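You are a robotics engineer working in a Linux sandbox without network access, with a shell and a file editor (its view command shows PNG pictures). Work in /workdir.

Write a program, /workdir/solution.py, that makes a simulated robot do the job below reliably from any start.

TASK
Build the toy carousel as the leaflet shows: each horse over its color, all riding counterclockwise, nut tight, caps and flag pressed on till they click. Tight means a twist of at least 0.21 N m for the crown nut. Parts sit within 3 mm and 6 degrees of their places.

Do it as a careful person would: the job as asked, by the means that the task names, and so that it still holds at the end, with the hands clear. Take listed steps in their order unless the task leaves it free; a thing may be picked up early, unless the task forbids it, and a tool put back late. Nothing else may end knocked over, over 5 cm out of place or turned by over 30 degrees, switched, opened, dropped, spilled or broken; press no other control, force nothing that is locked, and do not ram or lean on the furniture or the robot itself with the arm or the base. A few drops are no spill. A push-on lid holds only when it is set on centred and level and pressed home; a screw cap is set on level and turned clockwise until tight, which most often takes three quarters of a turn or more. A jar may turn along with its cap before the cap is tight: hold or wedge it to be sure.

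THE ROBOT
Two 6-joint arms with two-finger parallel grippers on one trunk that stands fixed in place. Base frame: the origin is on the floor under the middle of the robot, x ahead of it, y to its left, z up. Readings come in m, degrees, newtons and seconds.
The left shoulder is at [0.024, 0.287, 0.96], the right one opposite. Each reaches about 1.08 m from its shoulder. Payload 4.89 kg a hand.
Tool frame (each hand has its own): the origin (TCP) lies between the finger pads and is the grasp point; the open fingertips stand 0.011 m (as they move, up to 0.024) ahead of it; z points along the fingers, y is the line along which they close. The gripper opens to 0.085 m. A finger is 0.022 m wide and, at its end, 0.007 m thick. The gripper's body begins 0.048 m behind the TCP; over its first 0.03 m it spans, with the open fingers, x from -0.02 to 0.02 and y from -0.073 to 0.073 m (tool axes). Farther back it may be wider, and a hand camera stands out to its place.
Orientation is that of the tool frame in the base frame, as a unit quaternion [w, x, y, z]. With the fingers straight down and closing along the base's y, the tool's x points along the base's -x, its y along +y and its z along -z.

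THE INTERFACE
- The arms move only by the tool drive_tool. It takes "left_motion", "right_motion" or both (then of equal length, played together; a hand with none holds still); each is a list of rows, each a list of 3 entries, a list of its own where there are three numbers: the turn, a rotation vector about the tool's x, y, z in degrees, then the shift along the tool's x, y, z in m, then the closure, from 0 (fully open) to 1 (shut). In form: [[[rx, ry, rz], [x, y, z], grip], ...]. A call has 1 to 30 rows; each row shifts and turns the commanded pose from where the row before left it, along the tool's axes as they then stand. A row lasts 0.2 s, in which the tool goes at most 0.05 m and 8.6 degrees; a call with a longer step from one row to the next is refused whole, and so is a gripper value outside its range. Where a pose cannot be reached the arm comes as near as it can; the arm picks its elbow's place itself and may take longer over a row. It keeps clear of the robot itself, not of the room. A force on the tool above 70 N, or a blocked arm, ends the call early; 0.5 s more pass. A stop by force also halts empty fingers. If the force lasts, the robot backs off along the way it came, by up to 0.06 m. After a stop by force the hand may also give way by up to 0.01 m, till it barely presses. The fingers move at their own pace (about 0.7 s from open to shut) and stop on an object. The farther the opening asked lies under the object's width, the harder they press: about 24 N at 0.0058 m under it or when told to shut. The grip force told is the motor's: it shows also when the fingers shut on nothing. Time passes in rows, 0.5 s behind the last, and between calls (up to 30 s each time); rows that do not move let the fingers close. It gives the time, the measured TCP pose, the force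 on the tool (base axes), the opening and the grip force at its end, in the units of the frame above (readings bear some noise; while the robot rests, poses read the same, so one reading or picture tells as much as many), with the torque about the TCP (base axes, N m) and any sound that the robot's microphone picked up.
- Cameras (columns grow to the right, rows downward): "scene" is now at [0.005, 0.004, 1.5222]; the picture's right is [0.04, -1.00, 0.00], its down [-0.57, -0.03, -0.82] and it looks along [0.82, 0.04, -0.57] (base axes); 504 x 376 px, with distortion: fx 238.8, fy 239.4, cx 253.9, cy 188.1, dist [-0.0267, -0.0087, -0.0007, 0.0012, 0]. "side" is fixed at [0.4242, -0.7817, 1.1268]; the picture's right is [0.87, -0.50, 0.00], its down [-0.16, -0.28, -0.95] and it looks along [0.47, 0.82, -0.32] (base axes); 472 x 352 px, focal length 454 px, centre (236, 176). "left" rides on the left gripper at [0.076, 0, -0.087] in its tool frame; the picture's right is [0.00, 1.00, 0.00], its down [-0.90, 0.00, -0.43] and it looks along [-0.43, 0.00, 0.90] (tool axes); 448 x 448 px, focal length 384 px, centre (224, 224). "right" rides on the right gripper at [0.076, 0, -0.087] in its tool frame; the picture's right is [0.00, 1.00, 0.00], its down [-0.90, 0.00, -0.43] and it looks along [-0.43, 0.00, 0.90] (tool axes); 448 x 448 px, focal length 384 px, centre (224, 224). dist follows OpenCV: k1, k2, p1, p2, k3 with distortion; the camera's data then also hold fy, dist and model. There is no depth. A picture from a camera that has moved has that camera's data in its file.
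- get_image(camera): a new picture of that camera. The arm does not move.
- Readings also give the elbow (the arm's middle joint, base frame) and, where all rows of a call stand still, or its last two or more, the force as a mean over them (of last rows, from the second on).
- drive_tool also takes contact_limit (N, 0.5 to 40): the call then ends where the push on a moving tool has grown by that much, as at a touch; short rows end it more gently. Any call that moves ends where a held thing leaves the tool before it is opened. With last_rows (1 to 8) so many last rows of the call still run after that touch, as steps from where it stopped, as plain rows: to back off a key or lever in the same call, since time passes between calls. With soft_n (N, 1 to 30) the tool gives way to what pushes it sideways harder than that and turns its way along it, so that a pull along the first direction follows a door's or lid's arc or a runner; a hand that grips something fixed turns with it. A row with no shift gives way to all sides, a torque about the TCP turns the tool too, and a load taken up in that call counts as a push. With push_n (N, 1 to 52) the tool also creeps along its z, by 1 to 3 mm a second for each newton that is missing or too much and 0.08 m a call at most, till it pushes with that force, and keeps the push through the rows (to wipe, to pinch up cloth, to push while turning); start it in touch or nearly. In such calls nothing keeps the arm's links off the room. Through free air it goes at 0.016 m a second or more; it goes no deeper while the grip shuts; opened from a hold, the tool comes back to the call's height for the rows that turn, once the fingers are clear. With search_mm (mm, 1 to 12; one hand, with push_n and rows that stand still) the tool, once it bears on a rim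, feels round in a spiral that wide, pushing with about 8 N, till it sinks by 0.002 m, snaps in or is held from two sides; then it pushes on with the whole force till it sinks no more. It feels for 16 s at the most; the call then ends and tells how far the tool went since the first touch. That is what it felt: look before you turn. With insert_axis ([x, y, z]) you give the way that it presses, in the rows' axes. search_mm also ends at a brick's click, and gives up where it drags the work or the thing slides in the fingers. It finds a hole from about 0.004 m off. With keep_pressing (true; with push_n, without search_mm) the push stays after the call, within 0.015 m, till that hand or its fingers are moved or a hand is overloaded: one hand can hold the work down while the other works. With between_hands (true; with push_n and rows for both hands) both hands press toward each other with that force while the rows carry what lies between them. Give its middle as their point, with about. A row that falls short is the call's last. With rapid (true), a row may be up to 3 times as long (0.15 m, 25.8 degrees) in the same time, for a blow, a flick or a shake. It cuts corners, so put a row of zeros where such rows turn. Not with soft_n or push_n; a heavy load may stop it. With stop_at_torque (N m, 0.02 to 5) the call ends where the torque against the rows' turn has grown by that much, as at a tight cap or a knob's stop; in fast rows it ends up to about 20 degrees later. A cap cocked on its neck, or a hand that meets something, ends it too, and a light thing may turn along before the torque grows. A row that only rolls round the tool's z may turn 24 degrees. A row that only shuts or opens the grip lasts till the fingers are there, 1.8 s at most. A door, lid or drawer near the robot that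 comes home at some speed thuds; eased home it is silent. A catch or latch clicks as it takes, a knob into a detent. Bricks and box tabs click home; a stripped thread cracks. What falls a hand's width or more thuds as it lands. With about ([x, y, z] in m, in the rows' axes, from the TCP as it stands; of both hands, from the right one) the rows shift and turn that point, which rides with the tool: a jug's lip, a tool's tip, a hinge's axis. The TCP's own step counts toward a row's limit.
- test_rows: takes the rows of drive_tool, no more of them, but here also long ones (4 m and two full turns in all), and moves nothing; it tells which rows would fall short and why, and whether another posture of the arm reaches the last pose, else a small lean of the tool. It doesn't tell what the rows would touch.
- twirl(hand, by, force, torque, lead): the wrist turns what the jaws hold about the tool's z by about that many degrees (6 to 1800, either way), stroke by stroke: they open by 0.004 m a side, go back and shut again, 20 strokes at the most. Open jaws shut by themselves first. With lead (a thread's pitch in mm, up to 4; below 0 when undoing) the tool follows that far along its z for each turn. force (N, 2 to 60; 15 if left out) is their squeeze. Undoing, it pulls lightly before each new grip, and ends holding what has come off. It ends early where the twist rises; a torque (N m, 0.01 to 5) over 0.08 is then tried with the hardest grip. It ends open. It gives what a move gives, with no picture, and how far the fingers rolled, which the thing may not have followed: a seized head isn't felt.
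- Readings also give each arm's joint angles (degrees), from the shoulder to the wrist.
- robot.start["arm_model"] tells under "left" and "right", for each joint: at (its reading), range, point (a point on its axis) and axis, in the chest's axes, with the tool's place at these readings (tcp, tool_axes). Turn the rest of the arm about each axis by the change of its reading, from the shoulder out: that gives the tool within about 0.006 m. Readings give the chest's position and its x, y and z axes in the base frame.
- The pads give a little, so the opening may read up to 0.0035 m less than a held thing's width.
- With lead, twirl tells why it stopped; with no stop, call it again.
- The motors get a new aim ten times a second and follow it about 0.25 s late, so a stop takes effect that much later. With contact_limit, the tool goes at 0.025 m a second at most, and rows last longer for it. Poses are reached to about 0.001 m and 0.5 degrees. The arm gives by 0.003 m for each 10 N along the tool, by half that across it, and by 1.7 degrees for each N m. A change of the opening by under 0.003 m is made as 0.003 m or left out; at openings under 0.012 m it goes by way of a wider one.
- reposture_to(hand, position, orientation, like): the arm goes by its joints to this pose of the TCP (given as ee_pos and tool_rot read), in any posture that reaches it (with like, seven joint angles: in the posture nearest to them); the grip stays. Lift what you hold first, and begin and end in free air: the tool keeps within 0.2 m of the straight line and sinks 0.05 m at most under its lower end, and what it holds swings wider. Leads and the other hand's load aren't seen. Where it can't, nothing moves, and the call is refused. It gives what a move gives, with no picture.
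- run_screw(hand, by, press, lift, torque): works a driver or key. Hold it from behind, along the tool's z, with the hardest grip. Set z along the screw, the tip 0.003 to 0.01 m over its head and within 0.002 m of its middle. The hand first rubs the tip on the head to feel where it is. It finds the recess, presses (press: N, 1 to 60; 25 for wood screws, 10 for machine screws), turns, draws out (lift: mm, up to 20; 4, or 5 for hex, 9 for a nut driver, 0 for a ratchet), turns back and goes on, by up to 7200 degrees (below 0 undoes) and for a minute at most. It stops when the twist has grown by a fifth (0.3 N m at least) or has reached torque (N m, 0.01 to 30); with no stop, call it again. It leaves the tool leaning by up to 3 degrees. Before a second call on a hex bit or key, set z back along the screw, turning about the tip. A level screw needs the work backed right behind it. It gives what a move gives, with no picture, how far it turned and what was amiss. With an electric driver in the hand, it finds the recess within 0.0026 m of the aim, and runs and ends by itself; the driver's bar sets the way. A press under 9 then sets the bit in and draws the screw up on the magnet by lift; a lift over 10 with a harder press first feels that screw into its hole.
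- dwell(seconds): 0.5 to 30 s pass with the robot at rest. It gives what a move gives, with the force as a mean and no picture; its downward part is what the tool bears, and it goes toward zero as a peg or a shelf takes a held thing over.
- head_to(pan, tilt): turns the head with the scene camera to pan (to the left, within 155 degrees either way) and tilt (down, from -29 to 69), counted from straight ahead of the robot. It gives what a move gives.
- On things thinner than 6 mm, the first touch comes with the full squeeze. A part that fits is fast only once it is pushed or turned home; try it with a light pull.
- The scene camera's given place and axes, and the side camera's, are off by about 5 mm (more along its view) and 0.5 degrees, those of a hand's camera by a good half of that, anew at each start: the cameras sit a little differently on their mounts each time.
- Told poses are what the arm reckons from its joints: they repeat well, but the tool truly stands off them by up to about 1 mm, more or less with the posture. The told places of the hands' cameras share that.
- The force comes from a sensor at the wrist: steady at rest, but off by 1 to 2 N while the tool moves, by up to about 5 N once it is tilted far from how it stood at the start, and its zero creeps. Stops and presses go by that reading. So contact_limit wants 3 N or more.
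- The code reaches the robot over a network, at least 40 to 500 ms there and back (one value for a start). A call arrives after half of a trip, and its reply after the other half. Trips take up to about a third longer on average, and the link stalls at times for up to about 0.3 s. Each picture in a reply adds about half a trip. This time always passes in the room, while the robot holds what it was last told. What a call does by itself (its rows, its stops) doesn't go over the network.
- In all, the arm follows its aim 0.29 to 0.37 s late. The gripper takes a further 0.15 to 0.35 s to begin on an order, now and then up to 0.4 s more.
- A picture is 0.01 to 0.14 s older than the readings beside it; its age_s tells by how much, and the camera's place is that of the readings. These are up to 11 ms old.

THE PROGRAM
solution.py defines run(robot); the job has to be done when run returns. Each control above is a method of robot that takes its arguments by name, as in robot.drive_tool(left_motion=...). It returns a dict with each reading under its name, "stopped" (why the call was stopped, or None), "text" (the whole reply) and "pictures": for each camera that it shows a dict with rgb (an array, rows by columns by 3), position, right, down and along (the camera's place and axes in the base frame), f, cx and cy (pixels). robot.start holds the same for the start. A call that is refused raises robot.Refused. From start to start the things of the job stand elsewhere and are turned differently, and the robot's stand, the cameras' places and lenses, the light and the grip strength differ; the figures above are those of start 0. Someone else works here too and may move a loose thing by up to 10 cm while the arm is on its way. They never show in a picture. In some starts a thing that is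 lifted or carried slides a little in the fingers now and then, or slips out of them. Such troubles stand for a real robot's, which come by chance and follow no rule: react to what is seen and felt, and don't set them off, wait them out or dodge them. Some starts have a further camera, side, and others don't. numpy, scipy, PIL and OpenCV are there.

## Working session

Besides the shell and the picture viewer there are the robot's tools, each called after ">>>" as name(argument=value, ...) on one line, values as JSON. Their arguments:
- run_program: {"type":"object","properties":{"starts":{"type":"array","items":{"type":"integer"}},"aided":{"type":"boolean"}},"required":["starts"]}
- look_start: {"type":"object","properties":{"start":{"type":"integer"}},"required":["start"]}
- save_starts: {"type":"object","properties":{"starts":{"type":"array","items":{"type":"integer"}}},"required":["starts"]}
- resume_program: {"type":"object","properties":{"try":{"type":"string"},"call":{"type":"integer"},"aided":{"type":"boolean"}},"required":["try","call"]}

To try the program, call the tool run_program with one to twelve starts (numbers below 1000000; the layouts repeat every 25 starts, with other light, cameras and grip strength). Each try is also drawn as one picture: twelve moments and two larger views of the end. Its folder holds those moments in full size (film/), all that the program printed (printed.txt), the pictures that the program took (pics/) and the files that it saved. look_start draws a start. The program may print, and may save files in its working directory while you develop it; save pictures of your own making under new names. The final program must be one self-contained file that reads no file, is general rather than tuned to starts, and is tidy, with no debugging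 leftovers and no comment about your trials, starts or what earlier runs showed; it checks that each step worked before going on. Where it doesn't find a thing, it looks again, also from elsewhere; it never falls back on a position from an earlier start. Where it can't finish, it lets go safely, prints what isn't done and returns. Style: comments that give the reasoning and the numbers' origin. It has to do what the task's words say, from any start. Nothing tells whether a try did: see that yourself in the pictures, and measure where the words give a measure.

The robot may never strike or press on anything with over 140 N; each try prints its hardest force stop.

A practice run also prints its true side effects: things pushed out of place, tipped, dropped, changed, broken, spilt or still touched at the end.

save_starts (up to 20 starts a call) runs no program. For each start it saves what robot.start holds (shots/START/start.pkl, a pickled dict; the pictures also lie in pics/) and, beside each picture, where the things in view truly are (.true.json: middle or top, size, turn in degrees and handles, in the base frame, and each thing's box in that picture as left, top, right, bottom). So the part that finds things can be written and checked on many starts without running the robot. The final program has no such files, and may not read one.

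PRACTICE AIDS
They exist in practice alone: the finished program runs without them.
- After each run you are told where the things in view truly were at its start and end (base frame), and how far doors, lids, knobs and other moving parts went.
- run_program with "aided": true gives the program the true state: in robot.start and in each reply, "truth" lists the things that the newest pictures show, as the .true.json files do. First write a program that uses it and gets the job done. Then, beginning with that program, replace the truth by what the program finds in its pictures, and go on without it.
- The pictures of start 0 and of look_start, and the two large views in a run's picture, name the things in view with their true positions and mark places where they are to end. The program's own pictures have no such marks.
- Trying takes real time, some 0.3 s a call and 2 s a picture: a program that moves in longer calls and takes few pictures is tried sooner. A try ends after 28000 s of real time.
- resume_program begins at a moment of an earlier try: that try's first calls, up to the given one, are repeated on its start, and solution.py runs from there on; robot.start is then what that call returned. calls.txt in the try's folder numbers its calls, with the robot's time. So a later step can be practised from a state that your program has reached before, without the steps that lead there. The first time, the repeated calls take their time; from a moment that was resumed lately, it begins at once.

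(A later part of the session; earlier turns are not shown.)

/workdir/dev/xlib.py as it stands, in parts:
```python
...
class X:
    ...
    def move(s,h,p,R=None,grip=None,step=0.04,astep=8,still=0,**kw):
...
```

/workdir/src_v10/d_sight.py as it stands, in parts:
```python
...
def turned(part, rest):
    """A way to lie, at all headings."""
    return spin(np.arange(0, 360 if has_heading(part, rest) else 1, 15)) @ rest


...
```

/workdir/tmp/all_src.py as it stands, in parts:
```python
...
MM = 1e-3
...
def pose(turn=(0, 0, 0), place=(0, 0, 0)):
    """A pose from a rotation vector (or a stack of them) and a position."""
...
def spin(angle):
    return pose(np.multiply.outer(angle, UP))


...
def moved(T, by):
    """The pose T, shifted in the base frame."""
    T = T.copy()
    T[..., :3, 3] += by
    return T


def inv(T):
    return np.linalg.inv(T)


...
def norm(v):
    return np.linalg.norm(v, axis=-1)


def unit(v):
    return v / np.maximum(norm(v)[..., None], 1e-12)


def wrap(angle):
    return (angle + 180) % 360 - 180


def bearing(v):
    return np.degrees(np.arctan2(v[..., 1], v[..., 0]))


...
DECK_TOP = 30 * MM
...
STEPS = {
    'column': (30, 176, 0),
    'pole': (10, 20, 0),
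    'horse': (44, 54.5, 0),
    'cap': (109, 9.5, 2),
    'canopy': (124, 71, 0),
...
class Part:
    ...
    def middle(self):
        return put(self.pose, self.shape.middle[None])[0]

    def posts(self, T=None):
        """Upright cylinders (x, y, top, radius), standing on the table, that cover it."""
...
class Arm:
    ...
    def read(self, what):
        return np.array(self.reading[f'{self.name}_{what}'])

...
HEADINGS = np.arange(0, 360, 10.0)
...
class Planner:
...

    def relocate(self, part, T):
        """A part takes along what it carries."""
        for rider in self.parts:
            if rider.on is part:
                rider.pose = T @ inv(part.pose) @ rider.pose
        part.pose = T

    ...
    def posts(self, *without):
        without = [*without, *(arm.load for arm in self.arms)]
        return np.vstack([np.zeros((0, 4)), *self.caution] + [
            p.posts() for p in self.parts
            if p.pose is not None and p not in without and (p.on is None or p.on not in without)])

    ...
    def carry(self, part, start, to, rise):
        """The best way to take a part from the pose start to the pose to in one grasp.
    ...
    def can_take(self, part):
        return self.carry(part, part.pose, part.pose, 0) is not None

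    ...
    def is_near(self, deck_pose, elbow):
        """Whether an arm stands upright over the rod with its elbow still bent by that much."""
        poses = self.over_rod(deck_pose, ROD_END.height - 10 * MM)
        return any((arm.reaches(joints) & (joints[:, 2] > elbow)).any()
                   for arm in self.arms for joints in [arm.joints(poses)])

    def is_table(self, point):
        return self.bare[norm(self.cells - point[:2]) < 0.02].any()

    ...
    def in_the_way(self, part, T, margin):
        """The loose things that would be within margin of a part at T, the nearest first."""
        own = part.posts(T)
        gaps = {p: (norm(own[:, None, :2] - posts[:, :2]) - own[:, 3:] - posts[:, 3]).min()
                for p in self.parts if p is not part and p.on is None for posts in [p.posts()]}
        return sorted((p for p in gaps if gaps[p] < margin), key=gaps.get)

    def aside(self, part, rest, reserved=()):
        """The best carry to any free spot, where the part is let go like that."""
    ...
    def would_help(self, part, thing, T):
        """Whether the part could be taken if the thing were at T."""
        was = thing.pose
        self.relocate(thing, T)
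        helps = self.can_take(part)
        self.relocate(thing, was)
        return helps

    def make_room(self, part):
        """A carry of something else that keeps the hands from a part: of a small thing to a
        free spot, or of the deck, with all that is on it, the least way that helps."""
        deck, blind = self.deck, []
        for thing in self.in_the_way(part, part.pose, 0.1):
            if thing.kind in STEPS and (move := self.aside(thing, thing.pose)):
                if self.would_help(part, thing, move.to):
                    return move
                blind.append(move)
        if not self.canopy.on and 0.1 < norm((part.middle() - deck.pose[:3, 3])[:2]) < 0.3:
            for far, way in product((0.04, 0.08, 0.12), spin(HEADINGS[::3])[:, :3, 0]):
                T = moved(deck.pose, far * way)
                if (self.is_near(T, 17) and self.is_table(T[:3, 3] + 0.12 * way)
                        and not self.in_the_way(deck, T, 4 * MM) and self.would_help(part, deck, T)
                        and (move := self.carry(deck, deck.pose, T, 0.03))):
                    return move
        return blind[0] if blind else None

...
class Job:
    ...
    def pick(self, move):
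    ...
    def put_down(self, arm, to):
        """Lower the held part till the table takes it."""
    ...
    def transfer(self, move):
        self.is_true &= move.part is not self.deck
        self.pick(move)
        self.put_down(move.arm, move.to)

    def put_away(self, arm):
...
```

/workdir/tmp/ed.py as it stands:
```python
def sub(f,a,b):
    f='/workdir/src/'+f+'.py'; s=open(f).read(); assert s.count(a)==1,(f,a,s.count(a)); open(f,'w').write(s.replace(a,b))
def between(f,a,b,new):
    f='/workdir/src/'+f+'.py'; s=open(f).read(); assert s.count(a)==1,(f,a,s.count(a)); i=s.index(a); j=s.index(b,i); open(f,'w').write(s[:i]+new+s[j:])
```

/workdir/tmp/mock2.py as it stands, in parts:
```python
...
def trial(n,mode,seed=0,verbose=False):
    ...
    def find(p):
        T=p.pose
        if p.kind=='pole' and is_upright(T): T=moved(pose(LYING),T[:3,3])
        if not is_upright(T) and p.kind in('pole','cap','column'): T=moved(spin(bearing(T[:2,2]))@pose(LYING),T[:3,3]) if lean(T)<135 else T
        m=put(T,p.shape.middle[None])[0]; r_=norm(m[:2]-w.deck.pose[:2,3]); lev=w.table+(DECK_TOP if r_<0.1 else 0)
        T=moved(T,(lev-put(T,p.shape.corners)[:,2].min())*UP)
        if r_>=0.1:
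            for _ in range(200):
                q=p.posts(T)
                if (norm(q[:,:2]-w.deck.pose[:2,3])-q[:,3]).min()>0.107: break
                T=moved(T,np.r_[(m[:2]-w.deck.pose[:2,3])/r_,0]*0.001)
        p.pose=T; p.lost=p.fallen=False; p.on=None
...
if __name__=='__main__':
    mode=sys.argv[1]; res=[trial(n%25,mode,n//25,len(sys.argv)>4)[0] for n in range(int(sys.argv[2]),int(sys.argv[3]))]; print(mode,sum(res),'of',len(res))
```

```bash
cd /workdir; cp -r src src_v11; grep -n "def has_heading" -A6 src/d_sight.py; grep -n "def set_down" -A8 src/d_sight.py; cd tmp; cat > e53.py <<'E'
from ed import *
sub('e_plan', '''        """The loose things that would be within margin of a part at T, the nearest first."""
        own = part.posts(T)
        gaps = {p: (norm(own[:, None, :2] - posts[:, :2]) - own[:, 3:] - posts[:, 3]).min()
                for p in self.parts if p is not part and p.on is None for posts in [p.posts()]}
''', '''        """The loose things that would be within margin of a part at T, the nearest first."""
        own, going = part.posts(T), [part, *self.lying_on(part)]
        gaps = {p: (norm(own[:, None, :2] - posts[:, :2]) - own[:, 3:] - posts[:, 3]).min()
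                for p in self.parts if p not in going and p.on is None for posts in [p.posts()]}
''')
sub('e_plan', '''    def relocate(self, part, T):
        """A part takes along what it carries."""
        for rider in self.parts:
            if rider.on is part:
''', '''    def lying_on(self, part):
        """The parts that have fallen onto a part. Only the deck has room for that."""
        return [p for p in self.parts if part is self.deck and p is not part and p.on is None
                and p.pose is not None and norm((p.middle() - part.pose[:3, 3])[:2]) < 0.1
                and p.middle()[2] > self.table + DECK_TOP]

    def relocate(self, part, T, loose=()):
        """A part takes along what it carries, and the loose parts that are named."""
        for rider in self.parts:
            if rider.on is part or rider in loose:
''')
sub('e_plan', '''        was = thing.pose
        self.relocate(thing, T)
        helps = self.can_take(part)
        self.relocate(thing, was)
''', '''        was, loose = thing.pose, self.lying_on(thing)
        self.relocate(thing, T, loose)
        helps = self.can_take(part)
        self.relocate(thing, was, loose)
''')
between('e_plan', '''        free spot, or of the deck, with all that is on it, the least way that helps."""''', '''        return blind[0] if blind else None''', '''        free spot, or of the deck, with all that is on it, the least way that helps. For a part
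        that lies on the deck behind the column, the deck is turned."""
        deck, blind, places = self.deck, [], []
        for thing in self.in_the_way(part, part.pose, 0.1):
            if thing.kind in STEPS and (move := self.aside(thing, thing.pose)):
                if self.would_help(part, thing, move.to):
                    return move
                blind.append(move)
        if part in self.lying_on(deck):
            behind = bearing(-deck.pose[:3, 3]) - bearing(part.middle() - deck.pose[:3, 3])
            turns = wrap(behind + np.array([0, 30, -30, 60, -60, 90, -90]))
            places = [moved(deck.pose, (-nearer, 0, 0)) @ spin(turn)
                      for nearer in (0, 0.04) for turn in turns]
        elif norm((part.middle() - deck.pose[:3, 3])[:2]) < 0.3:
            places = [moved(deck.pose, far * way)
                      for far, way in product((0.04, 0.08, 0.12), spin(HEADINGS[::3])[:, :3, 0])]
        for T in () if self.canopy.on else places:
            way = unit((T - deck.pose)[:3, 3])
            is_free = not way.any() or (self.is_near(T, 17) and self.is_table(T[:3, 3] + 0.12 * way)
                                        and not self.in_the_way(deck, T, 4 * MM))
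            if (is_free and self.would_help(part, deck, T)
                    and (move := self.carry(deck, deck.pose, T, 0.03))):
                return move
''')
sub('g_job', '''        self.is_true &= move.part is not self.deck
        self.pick(move)
        self.put_down(move.arm, move.to)
''', '''        part, was, loose = move.part, move.part.pose, self.world.lying_on(move.part)
        self.is_true &= part is not self.deck
        try:
            self.pick(move)
            self.put_down(move.arm, move.to)
        finally:    # what lay on the deck has come along, and may have rolled
            for rider in loose:
                rider.pose, rider.lost, rider.fallen = part.pose @ inv(was) @ rider.pose, True, True
        # Held by its round rod, the deck may not have followed a turn all the way.
        part.lost |= bool(loose)
''')
E
python e53.py; python - <<'E'
s=open('mock2.py').read()
s=s.replace("""        T=p.pose
        if p.kind=='pole' and""","""        T=p.pose
        if p.kind=='deck': p.lost=False; return
        if p.kind=='pole' and""")
s=s.replace("""for n in range(int(sys.argv[2]),int(sys.argv[3]))]""","""for n in (range(int(sys.argv[2]),int(sys.argv[3])) if ',' not in sys.argv[2] else eval(sys.argv[2]))]""")
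open('mock2.py','w').write(s)
E
export OMP_NUM_THREADS=1 OPENBLAS_NUM_THREADS=1; python -c "import dat"; (timeout 550 python mock2.py deck:pole 2,11,12,13,18,23 0 v > m_a.txt 2>&1 &) ; sleep 2; timeout 550 python mock2.py deck:pole 27,30,32,44,45,49 0 v > m_b.txt 2>&1; sleep 25; cat m_a.txt m_b.txt | cut -c1-220
```

```text
249:def has_heading(part, T):
250-    """Whether turning the part about the vertical makes a difference."""
251-    return part.kind == 'deck' or not part.shape.is_round or abs(T[2, 2]) < 0.99
252-
253-
254-def slack(part, T, place=4.0, height=0.0):
255-    """What is uncertain in the pose T of a part that lies still."""
242:def set_down(shape, T, place):
243-    """The shape, turned as T is, with its middle over place and its lowest point on it."""
244-    T = moved(T, -T[:3, 3])
245-    lowest = put(T, shape.corners)[:, 2].min()
246-    return moved(T, place - np.r_[put(T, shape.middle[None])[0, :2], lowest])
247-
248-
249-def has_heading(part, T):
250-    """Whether turning the part about the vertical makes a difference."""
2 0 FAIL deck [0.85 0.04] -> [0. 0.] t157 cpu47 DROP(30,-31,l90,h42,k4) hor~:r36 []
11 0 OK  deck [ 0.81 -0.02] -> [-0. -0.] t204 cpu29 DROP(64,29,l90,h-143,k2) dec:r1 pol~:l21 pol:r10 []
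12 0 OK  deck [ 0.87 -0.1 ] -> [0. 0.] t187 cpu21 DROP(79,20,l90,h-125,k4) dec:r1 pol~:r20 pol:r10 []
13 0 OK  deck [ 0.87 -0.04] -> [-0.02 -0.  ] t219 cpu82 dec:r0 DROP(23,1,l90,h-118,k0) dec:r1 pol~:r26 pol:l15 []
18 0 FAIL deck [0.82 0.08] -> [0. 0.] t131 cpu24 DROP(19,27,l90,h-163,k1) []
2 1 FAIL deck [0.85 0.04] -> [0. 0.] t155 cpu46 DROP(42,-22,l90,h-142,k0) hor~:r36 []
5 1 OK  deck [ 0.82 -0.01] -> [-0. -0.] t199 cpu30 DROP(77,-30,l90,h-153,k4) dec:r1 pol~:r20 pol:l10 []
7 1 OK  deck [0.85 0.01] -> [-0.01  0.01] t228 cpu23 dec:l0 DROP(61,30,l90,h-132,k3) dec:l1 pol~:l21 pol:r10 []
19 1 OK  deck [0.82 0.05] -> [0. 0.] t210 cpu29 DROP(46,12,l90,h-58,k4) dec:l1 pol~:l22 pol:r10 []
20 1 FAIL deck [0.85 0.07] -> [0. 0.] t117 cpu23 DROP(24,-45,l90,h-174,k2) []
24 1 FAIL deck [0.81 0.1 ] -> [0. 0.] t157 cpu30 DROP(36,-24,l90,h-174,k2) cap~:r36 []
deck:pole 3 of 6
```

```bash
cd /workdir; ls; wc -l src/*; diff <(cat src_v11/*.py) <(cat src/*.py)
```

```text
build.sh
dev
dev.sh
f.sh
final_v1.py
final_v2.py
final_v3.py
final_v4.py
final_v5.py
final_v6.py
g.sh
lean.pkl
pics
runs
shots
solution.py
src
src_v0
src_v1
src_v10
src_v11
src_v2
src_v3
src_v4
src_v5
src_v6
src_v7
src_v8
src_v9
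start0
tmp
   123 src/a_geom.py
   294 src/b_shapes.py
   216 src/c_arm.py
   414 src/d_sight.py
   436 src/e_plan.py
   347 src/f_look.py
   633 src/g_job.py
  2463 total
1147,1148c1147,1154
<     def relocate(self, part, T):
<         """A part takes along what it carries."""
---
>     def lying_on(self, part):
>         """The parts that have fallen onto a part. Only the deck has room for that."""
>         return [p for p in self.parts if part is self.deck and p is not part and p.on is None
>                 and p.pose is not None and norm((p.middle() - part.pose[:3, 3])[:2]) < 0.1
>                 and p.middle()[2] > self.table + DECK_TOP]
> 
>     def relocate(self, part, T, loose=()):
>         """A part takes along what it carries, and the loose parts that are named."""
1150c1156
<             if rider.on is part:
---
>             if rider.on is part or rider in loose:
1330c1336
<         own = part.posts(T)
---
>         own, going = part.posts(T), [part, *self.lying_on(part)]
1332c1338
<                 for p in self.parts if p is not part and p.on is None for posts in [p.posts()]}
---
>                 for p in self.parts if p not in going and p.on is None for posts in [p.posts()]}
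1346,1347c1352,1353
<         was = thing.pose
<         self.relocate(thing, T)
---
>         was, loose = thing.pose, self.lying_on(thing)
>         self.relocate(thing, T, loose)
1349c1355
<         self.relocate(thing, was)
---
>         self.relocate(thing, was, loose)
1354,1355c1360,1362
<         free spot, or of the deck, with all that is on it, the least way that helps."""
<         deck, blind = self.deck, []
---
>         free spot, or of the deck, with all that is on it, the least way that helps. For a part
>         that lies on the deck behind the column, the deck is turned."""
>         deck, blind, places = self.deck, [], []
1361,1367c1368,1382
<         if not self.canopy.on and 0.1 < norm((part.middle() - deck.pose[:3, 3])[:2]) < 0.3:
<             for far, way in product((0.04, 0.08, 0.12), spin(HEADINGS[::3])[:, :3, 0]):
<                 T = moved(deck.pose, far * way)
<                 if (self.is_near(T, 17) and self.is_table(T[:3, 3] + 0.12 * way)
<                         and not self.in_the_way(deck, T, 4 * MM) and self.would_help(part, deck, T)
<                         and (move := self.carry(deck, deck.pose, T, 0.03))):
<                     return move
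---
>         if part in self.lying_on(deck):
>             behind = bearing(-deck.pose[:3, 3]) - bearing(part.middle() - deck.pose[:3, 3])
>             turns = wrap(behind + np.array([0, 30, -30, 60, -60, 90, -90]))
>             places = [moved(deck.pose, (-nearer, 0, 0)) @ spin(turn)
>                       for nearer in (0, 0.04) for turn in turns]
>         elif norm((part.middle() - deck.pose[:3, 3])[:2]) < 0.3:
>             places = [moved(deck.pose, far * way)
>                       for far, way in product((0.04, 0.08, 0.12), spin(HEADINGS[::3])[:, :3, 0])]
>         for T in () if self.canopy.on else places:
>             way = unit((T - deck.pose)[:3, 3])
>             is_free = not way.any() or (self.is_near(T, 17) and self.is_table(T[:3, 3] + 0.12 * way)
>                                         and not self.in_the_way(deck, T, 4 * MM))
>             if (is_free and self.would_help(part, deck, T)
>                     and (move := self.carry(deck, deck.pose, T, 0.03))):
>                 return move
1964,1966c1979,1988
<         self.is_true &= move.part is not self.deck
<         self.pick(move)
<         self.put_down(move.arm, move.to)
---
>         part, was, loose = move.part, move.part.pose, self.world.lying_on(move.part)
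>         self.is_true &= part is not self.deck
>         try:
>             self.pick(move)
>             self.put_down(move.arm, move.to)
>         finally:    # what lay on the deck has come along, and may have rolled
>             for rider in loose:
>                 rider.pose, rider.lost, rider.fallen = part.pose @ inv(was) @ rider.pose, True, True
>         # Held by its round rod, the deck may not have followed a turn all the way.
>         part.lost |= bool(loose)
```

```bash
cd /workdir; cat src/e_plan.py
```

```text
# ---------------------------------------------------------------------------------------
# Planning: which hand takes a part how, and by which way it goes.
# ---------------------------------------------------------------------------------------

# Where the pads may meet each kind of part (mm): the point, the part's width there, the turns
# that the closing line may have from the part's y, and how far the tips may go past the point.
# The first hold is the best: a pole along the pads' whole length doesn't turn in them. The
# pennant stands aslant between them, so that the camera doesn't see it edge on.
ACROSS, EITHER_WAY, ENDWISE = [(0, 0, 0)], [(0, 0, 0), (0, 0, 180)], [(90, 0, 0), (-90, 0, 0)]
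HOLDS = {
    'column': [((0, 0, 94), 38, ACROSS, (10,))],
    'pole': [((0, 0, 77), 7.8, ACROSS, (17,)), ((0, 0, 93), 7.8, ACROSS, (12,))],
    'horse': [((x, 0, 30), 16, EITHER_WAY, (8,)) for x in (0, -21, 21)],
    'cap': [((0, 0, 8), 17.5, ACROSS, (4, 2.5))],
    'canopy': [((0, 0, 52), 29.7, ACROSS, (7, 5, 3))],
    'nut': [((0, 0, 7.5), 27, ACROSS, (5, 3.5, 2))],
    'flag': [((0, 0, 8), 19, [(0, 0, 25), (0, 0, 205)], (4, 2.5))],
    'deck': [((0, 0, 168), 7.5, [(0, 0, turn) for turn in range(0, 360, 20)], (10,))],
}
# Further holds for a fallen part: wherever it lies free along its length, cap and nut by their
# ends, and a horse by chest and tail, by rump and hind feet, or by the head.
LYING_HOLDS = {
    'column': [((0, 0, z), 38, ACROSS, (10,)) for z in (72, 52, 28)],
    'pole': [((0, 0, 49), 14.3, ACROSS, (5, 3.5, 2))]
    + [((0, 0, z), 7.8, ACROSS, (9, 5)) for z in (97, 70, 20)],
    'horse': [((-5, 0, 27), 63, [(0, 0, 90), (0, 0, -90)], (8, 5, 3)),
              ((-22, 0, 19.5), 39, ENDWISE, (6, 3)),
              ((23, 0, 54), 16, EITHER_WAY, (6, 3))],
    'cap': [((0, 0, 8.2), 16.5, ENDWISE, (4, 2.5))],
    'nut': [((0, 0, 6.3), 12.6, ENDWISE, (7, 4))],
}
ROOM = 14 * MM          # the fingers go down this much wider than the part (or half that),
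RELEASE = 9 * MM        # and let go by this much
STEEPEST = 56           # degrees from straight down; beyond it the wrist nears the table
SLANT = 0.55            # the sine of how far the closing line may be off level
HEADINGS = np.arange(0, 360, 10.0)
STRAYS = 0.1            # how far someone else may move a thing
GOOD = 12               # a plan that costs less has room to spare


class Move:
    """One carry: the arm, the part's pose in its tool frame, the part's width between the
    pads, how wide the fingers go down round it, and its pose afterwards."""

    def __init__(self, cost, part, arm=None, grasp=None, width=None, opening=None, to=None):
        self.cost, self.part, self.arm = cost, part, arm
        self.grasp, self.width, self.opening, self.to = grasp, width, opening, to
        self.is_relay = False


def cheapest(moves):
    return min(filter(None, moves), key=lambda move: move.cost, default=None)


def grasps(kind, upright):
    """Yields, for each hold and turn of the closing line, the part's width, the line's direction,
    and tool poses in the part's frame (pitches about the line x spots on the pads) with costs."""
    holds = HOLDS[kind] + ([] if upright else LYING_HOLDS.get(kind, []))
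    for rank, (point, width, turns, depths) in enumerate(holds):
        x, depth = np.array(list(product((0, -3, 3, -6, 6), depths))).T
        cost = abs(x) / 12 + (depths[0] - depth) / 4 + 3 * (rank > 0)
        on_pad = pose(place=-np.c_[x * MM, 0 * x, fingertip(width * MM) - depth * MM])
        pitched = tool_at(np.zeros(3), 0, np.arange(-172.5, 181, 7.5))[:, None] @ on_pad
        for line in pose(turns, np.array(point) * MM):
            yield width * MM, line[:3, 1], line @ pitched, cost


def level_spins(part, T, line):
    """Groups of turns about the bore by which a part at T is held with the closing line fairly
    level; within a group the hand leans alike."""
    if not has_heading(part, T):
        return [HEADINGS]
    spins = np.zeros(1)
    if part.kind != 'horse' and not is_upright(T) and abs(line[2]) < 0.5:
        spins = bearing(T[2, :2]) - bearing(line) + np.arange(0, 360, 45)
    return spins[abs(spin(spins)[:, :3, :3] @ line @ T[2, :3]) < SLANT, None]


def balls_of(part, T):
    return np.c_[put(T, part.shape.balls[:, :3]), part.shape.balls[:, 3]]


class Planner:
    """Knows where the things are, and finds poses and ways among them."""

    def __init__(self, robot):
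        self.arms = [Arm(robot, 'left'), Arm(robot, 'right')]
        self.parts = make_kit()
        self.deck, self.canopy, self.rack = self.parts[:3]
        self.table = 0.74       # a usual table's height, till the cameras have measured it
        self.caution = []       # further posts, where unseen things may stand
        self.cells = grid((0.4, -0.8), (1.1, 0.8), 0.01)
        self.bare = np.zeros(self.cells.shape[:2], bool)    # cells that showed the table's top

    def kind(self, kind):
        return [part for part in self.parts if part.kind == kind]

    def lying_on(self, part):
        """The parts that have fallen onto a part. Only the deck has room for that."""
        return [p for p in self.parts if part is self.deck and p is not part and p.on is None
                and p.pose is not None and norm((p.middle() - part.pose[:3, 3])[:2]) < 0.1
                and p.middle()[2] > self.table + DECK_TOP]

    def relocate(self, part, T, loose=()):
        """A part takes along what it carries, and the loose parts that are named."""
        for rider in self.parts:
            if rider.on is part or rider in loose:
                rider.pose = T @ inv(part.pose) @ rider.pose
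        part.pose = T

    def set_on(self, part):
        """A part's pose on the carousel: at its seat, or short of it if it is not yet fast."""
        short = 0 if part.fast else STEPS[part.kind][2] * MM
        return self.deck.pose @ seat_of(part.kind, part.disc) @ shift(z=short)

    def pole_at(self, T):
        """The mounted pole that a part at T is on, in a list; it passes between the fingers."""
        return [pole for pole in self.kind('pole')
                if pole.on is self.deck and norm(pole.pose[:2, 3] - T[:2, 3]) < 0.01]

    def posts(self, *without):
        without = [*without, *(arm.load for arm in self.arms)]
        return np.vstack([np.zeros((0, 4)), *self.caution] + [
            p.posts() for p in self.parts
            if p.pose is not None and p not in without and (p.on is None or p.on not in without)])

    def gaps(self, arm, joints, balls, posts):
        """The least gap to things and to the table, for each posture."""
        T, links = arm.posture(joints)
        centres = np.concatenate([put(T, balls[:, :3]), links], -2)
        radii = np.r_[balls[:, 3], np.full(links.shape[-2], 0.07)]
        return clearance(centres, radii, posts), (centres[..., 2] - radii).min(-1) - self.table

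    def rate(self, arm, T, openings, posts, rise=0.0, margin=1.5 * MM):
        """The cost of tool poses: inf where the arm can't stand there or rise from there."""
        joints, above = arm.joints(T), arm.joints(moved(T, rise * UP))
        tilt = 180 - lean(T)
        # The other arm waits beyond 0.45 m on its own side, and a wall may be near.
        wrist = -arm.side * (T[:, 1, 3] - arm.hand * T[:, 1, 2])
        fine = (arm.reaches(joints) & arm.reaches(above) & (tilt < STEEPEST + 1.5 - margin / MM)
                & (abs(joints[:, 5] - above[:, 5]) < 90) & (wrist > -0.28) & (wrist < 0.72))
        cost = np.full(len(T), np.inf)
        if fine.any():
            balls = np.vstack([hand_balls(w) for w in openings])
            gap, floor = self.gaps(arm, joints[fine], balls, posts)
            elbow = np.minimum(joints[fine, 2], above[fine, 2] + 5)
            # A camera on the upper side of a leaning hand sees little past the held part.
            cost[fine] = np.where(
                (gap > margin) & (floor > margin - 0.3 * MM),
                (tilt[fine] / 35) ** 2 + 2 * np.maximum(T[fine, 2, 0], 0)
                + (np.maximum(32 - elbow, 0) / 14) ** 2 + (np.maximum(9 - gap / MM, 0) / 4) ** 2
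                + (joints[fine, 5] / 200) ** 2 + np.maximum(-wrist[fine], 0) * 3, np.inf)
        return cost

    def best_pose(self, T, openings, posts, rise):
        """The arm and the one of the tool poses T that suit best; None if there are none."""
        cost = np.array([self.rate(arm, T, openings, posts, rise) for arm in self.arms])
        arm, index = np.unravel_index(cost.argmin(), cost.shape)
        return (self.arms[arm], T[index]) if np.isfinite(cost.min()) else None

    def carry(self, part, start, to, rise):
        """The best way to take a part from the pose start to the pose to in one grasp.
        rise is how far above its new place it has to come in."""
        around, others = (self.posts(part, *self.pole_at(T)) for T in (start, to))
        if part.kind != 'flag':     # a finger that meets its pennant only rolls it over
            around = np.vstack([around, part.posts(start) - (0, 0, 0, 2 * MM * (lean(start) > 8)),
                                *(p.posts() for p in self.parts if p.on is part)])
        floors = np.maximum(put(np.array([start, to]), part.shape.corners)[..., 2].min(1),
                            self.table) + 1.5 * MM
        best = Move(np.inf, part)
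        for width, line, holds, costs in grasps(part.kind, is_upright(start)):
            pads, taken = hand_balls(width)[:15], level_spins(part, start, line)
            # Only a round part may end turned about its bore in another way than it was.
            pairs = (zip(taken, taken) if has_heading(part, shift()) else
                     product(taken, level_spins(part, to, line)))
            for one, other in pairs:
                picks, places = start @ spin(one), to @ spin(other)
                ends = np.array([picks[0], places[0]])[:, None, None] @ holds
                slant = abs(ends[:, 0, 0, 2, 1])
                # The pads keep off what the part rests on, so it may be let go up to 4 mm high.
                lows = (put(ends, pads[:, :3])[..., 2] - pads[:, 3]).min(-1)
                high = np.maximum(floors[1] - lows[1], 0)
                fine = ((lows[0] > floors[0]) & (high < 4 * MM) & (slant.max() < SLANT)
                        & (lean(ends).min(0) > 180 - STEEPEST))
                own = np.where(fine, costs + high / (3 * MM) + 10 * slant @ slant, np.inf)
                for i, j in enumerate(own.argmin(1)):
                    hold, stops = holds[i, j], moved(places, high[i, j] * UP)
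                    for arm, room in product(self.arms, (ROOM, ROOM / 2)):
                        cost = own[i, j] + GOOD * (room < ROOM)
                        if cost >= best.cost:
                            continue
                        a = self.rate(arm, picks @ hold, (width + room,), around, 0.05)
                        if cost + a.min() >= best.cost:
                            continue
                        b = self.rate(arm, stops @ hold, (width, width + RELEASE), others, rise)
                        if part.kind == 'cap':
                            # Seen along its horse, a pole's tip is hidden or hard to make out.
                            b += 3 * ((stops @ hold)[:, :3, 1] @ to[:3, 1]) ** 8
                        cost, turn = cost + a.min() + 1.5 * b.min(), spin(one[a.argmin()])
                        if cost < best.cost:
                            best = Move(cost, part, arm, inv(turn @ hold), width, width + room,
                                        stops[b.argmin()] @ inv(turn))
        return best if best.arm else None

    def turning(self, part, to):
        """The way to turn a part on its pin to the pose to, if the hand is free all along."""
        move = self.carry(part, part.pose, to, 0)
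        if move is None:
            return None
        way = np.array(move.arm.line(to, start=part.pose)) @ inv(move.grasp)
        cost = self.rate(move.arm, way, (move.width + RELEASE,),
                         self.posts(part, *self.pole_at(to)), margin=0)
        return move if np.isfinite(cost).all() else None

    def can_take(self, part):
        return self.carry(part, part.pose, part.pose, 0) is not None

    def over_rod(self, deck_pose, height):
        """Upright tool poses on the rod's axis, with the tips that far over the table."""
        return tool_at(deck_pose[:3, 3] + (height + fingertip(27 * MM)) * UP, HEADINGS)

    def is_near(self, deck_pose, elbow):
        """Whether an arm stands upright over the rod with its elbow still bent by that much."""
        poses = self.over_rod(deck_pose, ROD_END.height - 10 * MM)
        return any((arm.reaches(joints) & (joints[:, 2] > elbow)).any()
                   for arm in self.arms for joints in [arm.joints(poses)])

    def is_table(self, point):
        return self.bare[norm(self.cells - point[:2]) < 0.02].any()

    def spots(self, part, reserved=()):
        """Some places on the table for a part that are free, also of the reserved posts; those
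        that both arms reach well come first."""
        room = part.shape.radius + 0.02
        cells = self.cells[cv2.distanceTransform(np.uint8(self.bare), cv2.DIST_L2, 5) > room * 100]
        for x, y, _, radius in [*self.posts(part), *reserved]:
            cells = cells[norm(cells - (x, y)) > radius + room + 0.01]
        cells, spots = cells[np.argsort(norm((cells - (0.66, 0)) * (1.5, 1)))], []
        while len(cells) and len(spots) < 5:
            spots.append(np.r_[cells[0], self.table])
            cells = cells[norm(cells - cells[0]) > 0.07]
        return spots

    def relay(self, part, to, rise):
        """A carry to a stop on the table, from which the part gets on: there it changes hands,
        or is taken anew. A fallen part is stood up; if need be it is first laid on its side,
        or let go so aslant that it topples there."""
        T = part.pose
        if not (self.can_take(part) and self.carry(part, to, to, rise)):
            return None
        move = None if part.kind == 'pole' else self.stopover(part, stood_up(T), to, rise)
        if move or part.kind == 'canopy' or is_upright(T) and part.kind != 'pole':
            return move
        side = stood_up(T, T[2, :3] * (part.kind != 'horse', 1, 0) + (0, 1e-6, 0))
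        move = self.stopover(part, side, to, rise)
        if move is None and not is_upright(T):
            move = self.aside(part, T @ pose(turn_of(inv(T) @ side) / 3))
        return move

    def stopover(self, part, rest, to, rise):
        """The best carry to a free spot where the part rests like that, at any heading."""
        best = None
        # Three stops should do; if it takes more, other spots are tried.
        for spot in self.spots(part)[part.stops // 3 % 4:]:
            for heading in range(0, 360, 30) if has_heading(part, rest) else [0]:
                stop, onward = set_down(part.shape, spin(heading) @ rest, spot), (to, rise)
                if not is_upright(stop) and part.kind != 'pole':
                    onward = set_down(part.shape, stood_up(stop), spot), 0.03
                first = self.carry(part, part.pose, stop, 0.03)
                second = first and self.carry(part, stop, *onward)
                if second:
                    first.cost += second.cost + 4
                    first.is_relay, best = True, cheapest([best, first])
            if best and best.cost < GOOD + 10:
                break
        return best

    def direct(self, part, to, rise):
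        """A carry straight to the carousel. A hold that turns a part over is shallow, so it
        is used there only for a pole, which can't be stood up elsewhere."""
        if is_upright(part.pose) or part.kind == 'pole':
            return self.carry(part, part.pose, to, rise)
        return None

    def in_the_way(self, part, T, margin):
        """The loose things that would be within margin of a part at T, the nearest first."""
        own, going = part.posts(T), [part, *self.lying_on(part)]
        gaps = {p: (norm(own[:, None, :2] - posts[:, :2]) - own[:, 3:] - posts[:, 3]).min()
                for p in self.parts if p not in going and p.on is None for posts in [p.posts()]}
        return sorted((p for p in gaps if gaps[p] < margin), key=gaps.get)

    def aside(self, part, rest, reserved=()):
        """The best carry to any free spot, where the part is let go like that."""
        spots = self.spots(part, reserved)[:3] if self.can_take(part) else []
        move = cheapest(self.carry(part, part.pose, set_down(part.shape, T, spot), 0.03)
                        for spot in spots for T in turned(part, rest)[::3])
        if move:
            move.cost, move.is_relay = move.cost + 3 * GOOD, True
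        return move

    def would_help(self, part, thing, T):
        """Whether the part could be taken if the thing were at T."""
        was, loose = thing.pose, self.lying_on(thing)
        self.relocate(thing, T, loose)
        helps = self.can_take(part)
        self.relocate(thing, was, loose)
        return helps

    def make_room(self, part):
        """A carry of something else that keeps the hands from a part: of a small thing to a
        free spot, or of the deck, with all that is on it, the least way that helps. For a part
        that lies on the deck behind the column, the deck is turned."""
        deck, blind, places = self.deck, [], []
        for thing in self.in_the_way(part, part.pose, 0.1):
            if thing.kind in STEPS and (move := self.aside(thing, thing.pose)):
                if self.would_help(part, thing, move.to):
                    return move
                blind.append(move)
        if part in self.lying_on(deck):
            behind = bearing(-deck.pose[:3, 3]) - bearing(part.middle() - deck.pose[:3, 3])
            turns = wrap(behind + np.array([0, 30, -30, 60, -60, 90, -90]))
            places = [moved(deck.pose, (-nearer, 0, 0)) @ spin(turn)
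                      for nearer in (0, 0.04) for turn in turns]
        elif norm((part.middle() - deck.pose[:3, 3])[:2]) < 0.3:
            places = [moved(deck.pose, far * way)
                      for far, way in product((0.04, 0.08, 0.12), spin(HEADINGS[::3])[:, :3, 0])]
        for T in () if self.canopy.on else places:
            way = unit((T - deck.pose)[:3, 3])
            is_free = not way.any() or (self.is_near(T, 17) and self.is_table(T[:3, 3] + 0.12 * way)
                                        and not self.in_the_way(deck, T, 4 * MM))
            if (is_free and self.would_help(part, deck, T)
                    and (move := self.carry(deck, deck.pose, T, 0.03))):
                return move
        return blind[0] if blind else None

    def stroke(self, part):
        """A stroke of the shut fingers that pushes a part out to where it can be taken: the
        arm, and the tool's poses at both ends. None if there is none."""
        was, balls, posts = part.pose, balls_of(part, part.pose), self.posts(part)
        floor = max(put(was, part.shape.corners)[:, 2].min(), self.table)
        heart = np.r_[put(was, part.shape.heart[None])[0, :2], floor + 3 * MM]
        tips = np.concatenate([tool_at(heart, HEADINGS, tilt) for tilt in (0, 20, 35, 50, -20)])
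        tips = tips @ shift(z=-fingertip(0))
        tips = moved(tips, abs(tips[:, 2, :1]) * 11 * MM * UP)      # half a fingertip's width
        for length in (0.04, 0.08):
            strokes = []
            for way in spin(HEADINGS[::2])[:, :3, 0]:
                steps = np.linspace(0, length, 5)[:, None] * way
                gaps = clearance(balls[:, :3] + steps[:, None], balls[:, 3], posts)
                # The table has to go on well beyond, as the part may roll.
                if (gaps.min() < min(gaps[0], 3 * MM) - 1.5 * MM
                        or not self.is_table(heart + (length + 0.07) * way)):
                    continue
                back = way * ((balls[:, :3] - heart) @ way - balls[:, 3] - 15 * MM).min()
                for arm in self.arms:
                    cost = self.rate(arm, moved(tips, back), (0,), self.posts(), 0.05)
                    for step in steps[1:] + 8 * MM * way:
                        cost += self.rate(arm, moved(tips, back + step), (0,), posts, 0.05)
                    strokes.append((cost.min(), arm, moved(tips[cost.argmin()], back), way))
            for cost, arm, start, way in sorted(strokes, key=lambda stroke: stroke[0]):
                if np.isfinite(cost) and self.would_help(part, part, moved(was, length * way)):
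                    return arm, start, moved(start, (length + 8 * MM) * way)
        return None

    def viewpoint(self, arm, target, distance, heading=0.0, tilt=0.0):
        """A tool pose whose camera looks at target from about that far; None if there is
        none. The heading counts from the direction in which the arm reaches out."""
        T = tool_at(target, bearing(target - arm.base) + heading, tilt)
        farther = distance + np.array([0, 0.03, 0.06, 0.1, 0.14])[:, None]
        T = T @ pose(place=-CAMERA_PLACE - CAMERA_AXIS * farther)
        fine = np.isfinite(self.rate(arm, T, (WIDE_OPEN,), self.posts(), margin=15 * MM))
        return T[fine][0] if fine.any() else None

    def climb(self, arm, T, height):
        """Postures that raise the tool: straight up as far as the arm reaches, and from
        there by the shoulder alone, which swings it up and a little back."""
        count = int(np.ceil(height / 0.03))
        joints = arm.joints(moved(np.repeat(T[None], count + 1, 0),
                                  np.linspace(0, height, count + 1)[:, None] * UP))
        for i in range(1, count + 1):
            if not arm.reaches(joints[i]) or abs(joints[i] - joints[i - 1]).max() > 30:
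                swing = np.degrees(height / count / (arm.upper + arm.fore))
                joints[i] = joints[i - 1] - swing * np.array([0, 1, 0, 1, 0, 0])
        return joints

    def raised(self, arm, T, height):
        return arm.posture(self.climb(arm, T, height)[-1])[0]

    def route(self, arm, goal, opening):
        """Tool poses up, and from there across and down to goal, no higher than it takes to
        pass everything by 12 mm. What slips out of the fingers then doesn't fall far."""
        balls = [hand_balls(arm.opening), hand_balls(opening)]
        balls = np.vstack(balls + ([balls_of(arm.load, arm.grasp)] if arm.load else []))
        posts = np.vstack([self.posts()] + [p.posts() + (0, 0, 0, STRAYS) for p in self.parts
                                            if p.lost and p.pose is not None])
        if np.isnan(arm.joints(np.array([arm.aim, goal]))).any():
            raise Trouble('a pose is out of reach')
        heights = (0, 0.02, 0.045, 0.075, 0.11, 0.15, 0.2, 0.26, 0.32)
        ups, downs = ([(h, joints) for h in heights for joints in [self.climb(arm, T, h)]
                       if np.min(self.gaps(arm, joints[-1], balls, posts)) > 12 * MM]
                      for T in (arm.aim, goal))
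        for _, up, down in sorted(((a + 1.1 * b, up, down[::-1]) for a, up in ups
                                   for b, down in downs), key=lambda way: way[0]):
            across = arm.sweep(up[-1], down[0])
            way = np.linspace(up[-1], down[0], 3 * len(across) + 1)
            if np.min(self.gaps(arm, way, balls, posts)) > 12 * MM:
                # A row of rest at each corner keeps the lagging arm from cutting it.
                rising = arm.through([*up[1:], *up[1:][-1:]], arm.aim)
                return rising, arm.through([*across, *down[:-1][:1], *down[1:]],
                                           (rising or [arm.aim])[-1])
        raise Trouble('there is no free way')

    def go(self, arm, goal, opening=None):
        """Move an arm, with the other one out of the way."""
        for other in self.arms:
            if other is not arm:
                self.park(other)
        self.travel(arm, goal, arm.opening if opening is None else opening)

    def park(self, arm):
        """Beside the table's front corner, where the other arm doesn't come."""
        place = np.array([0.48, -0.52 * arm.side, 1.04])
        if norm(arm.aim[:3, 3] - place) > 0.02:
            self.travel(arm, tool_at(place), arm.opening)

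    def travel(self, arm, goal, opening):
        rising, onward = self.route(arm, goal, opening)
        if opening != arm.opening:
            # The fingers move only once they are clear of what they have let go.
            if rising:
                arm.play(rising, rest=0)
            arm.set_opening(opening)
            rising = []
        arm.play(rising + onward)
```

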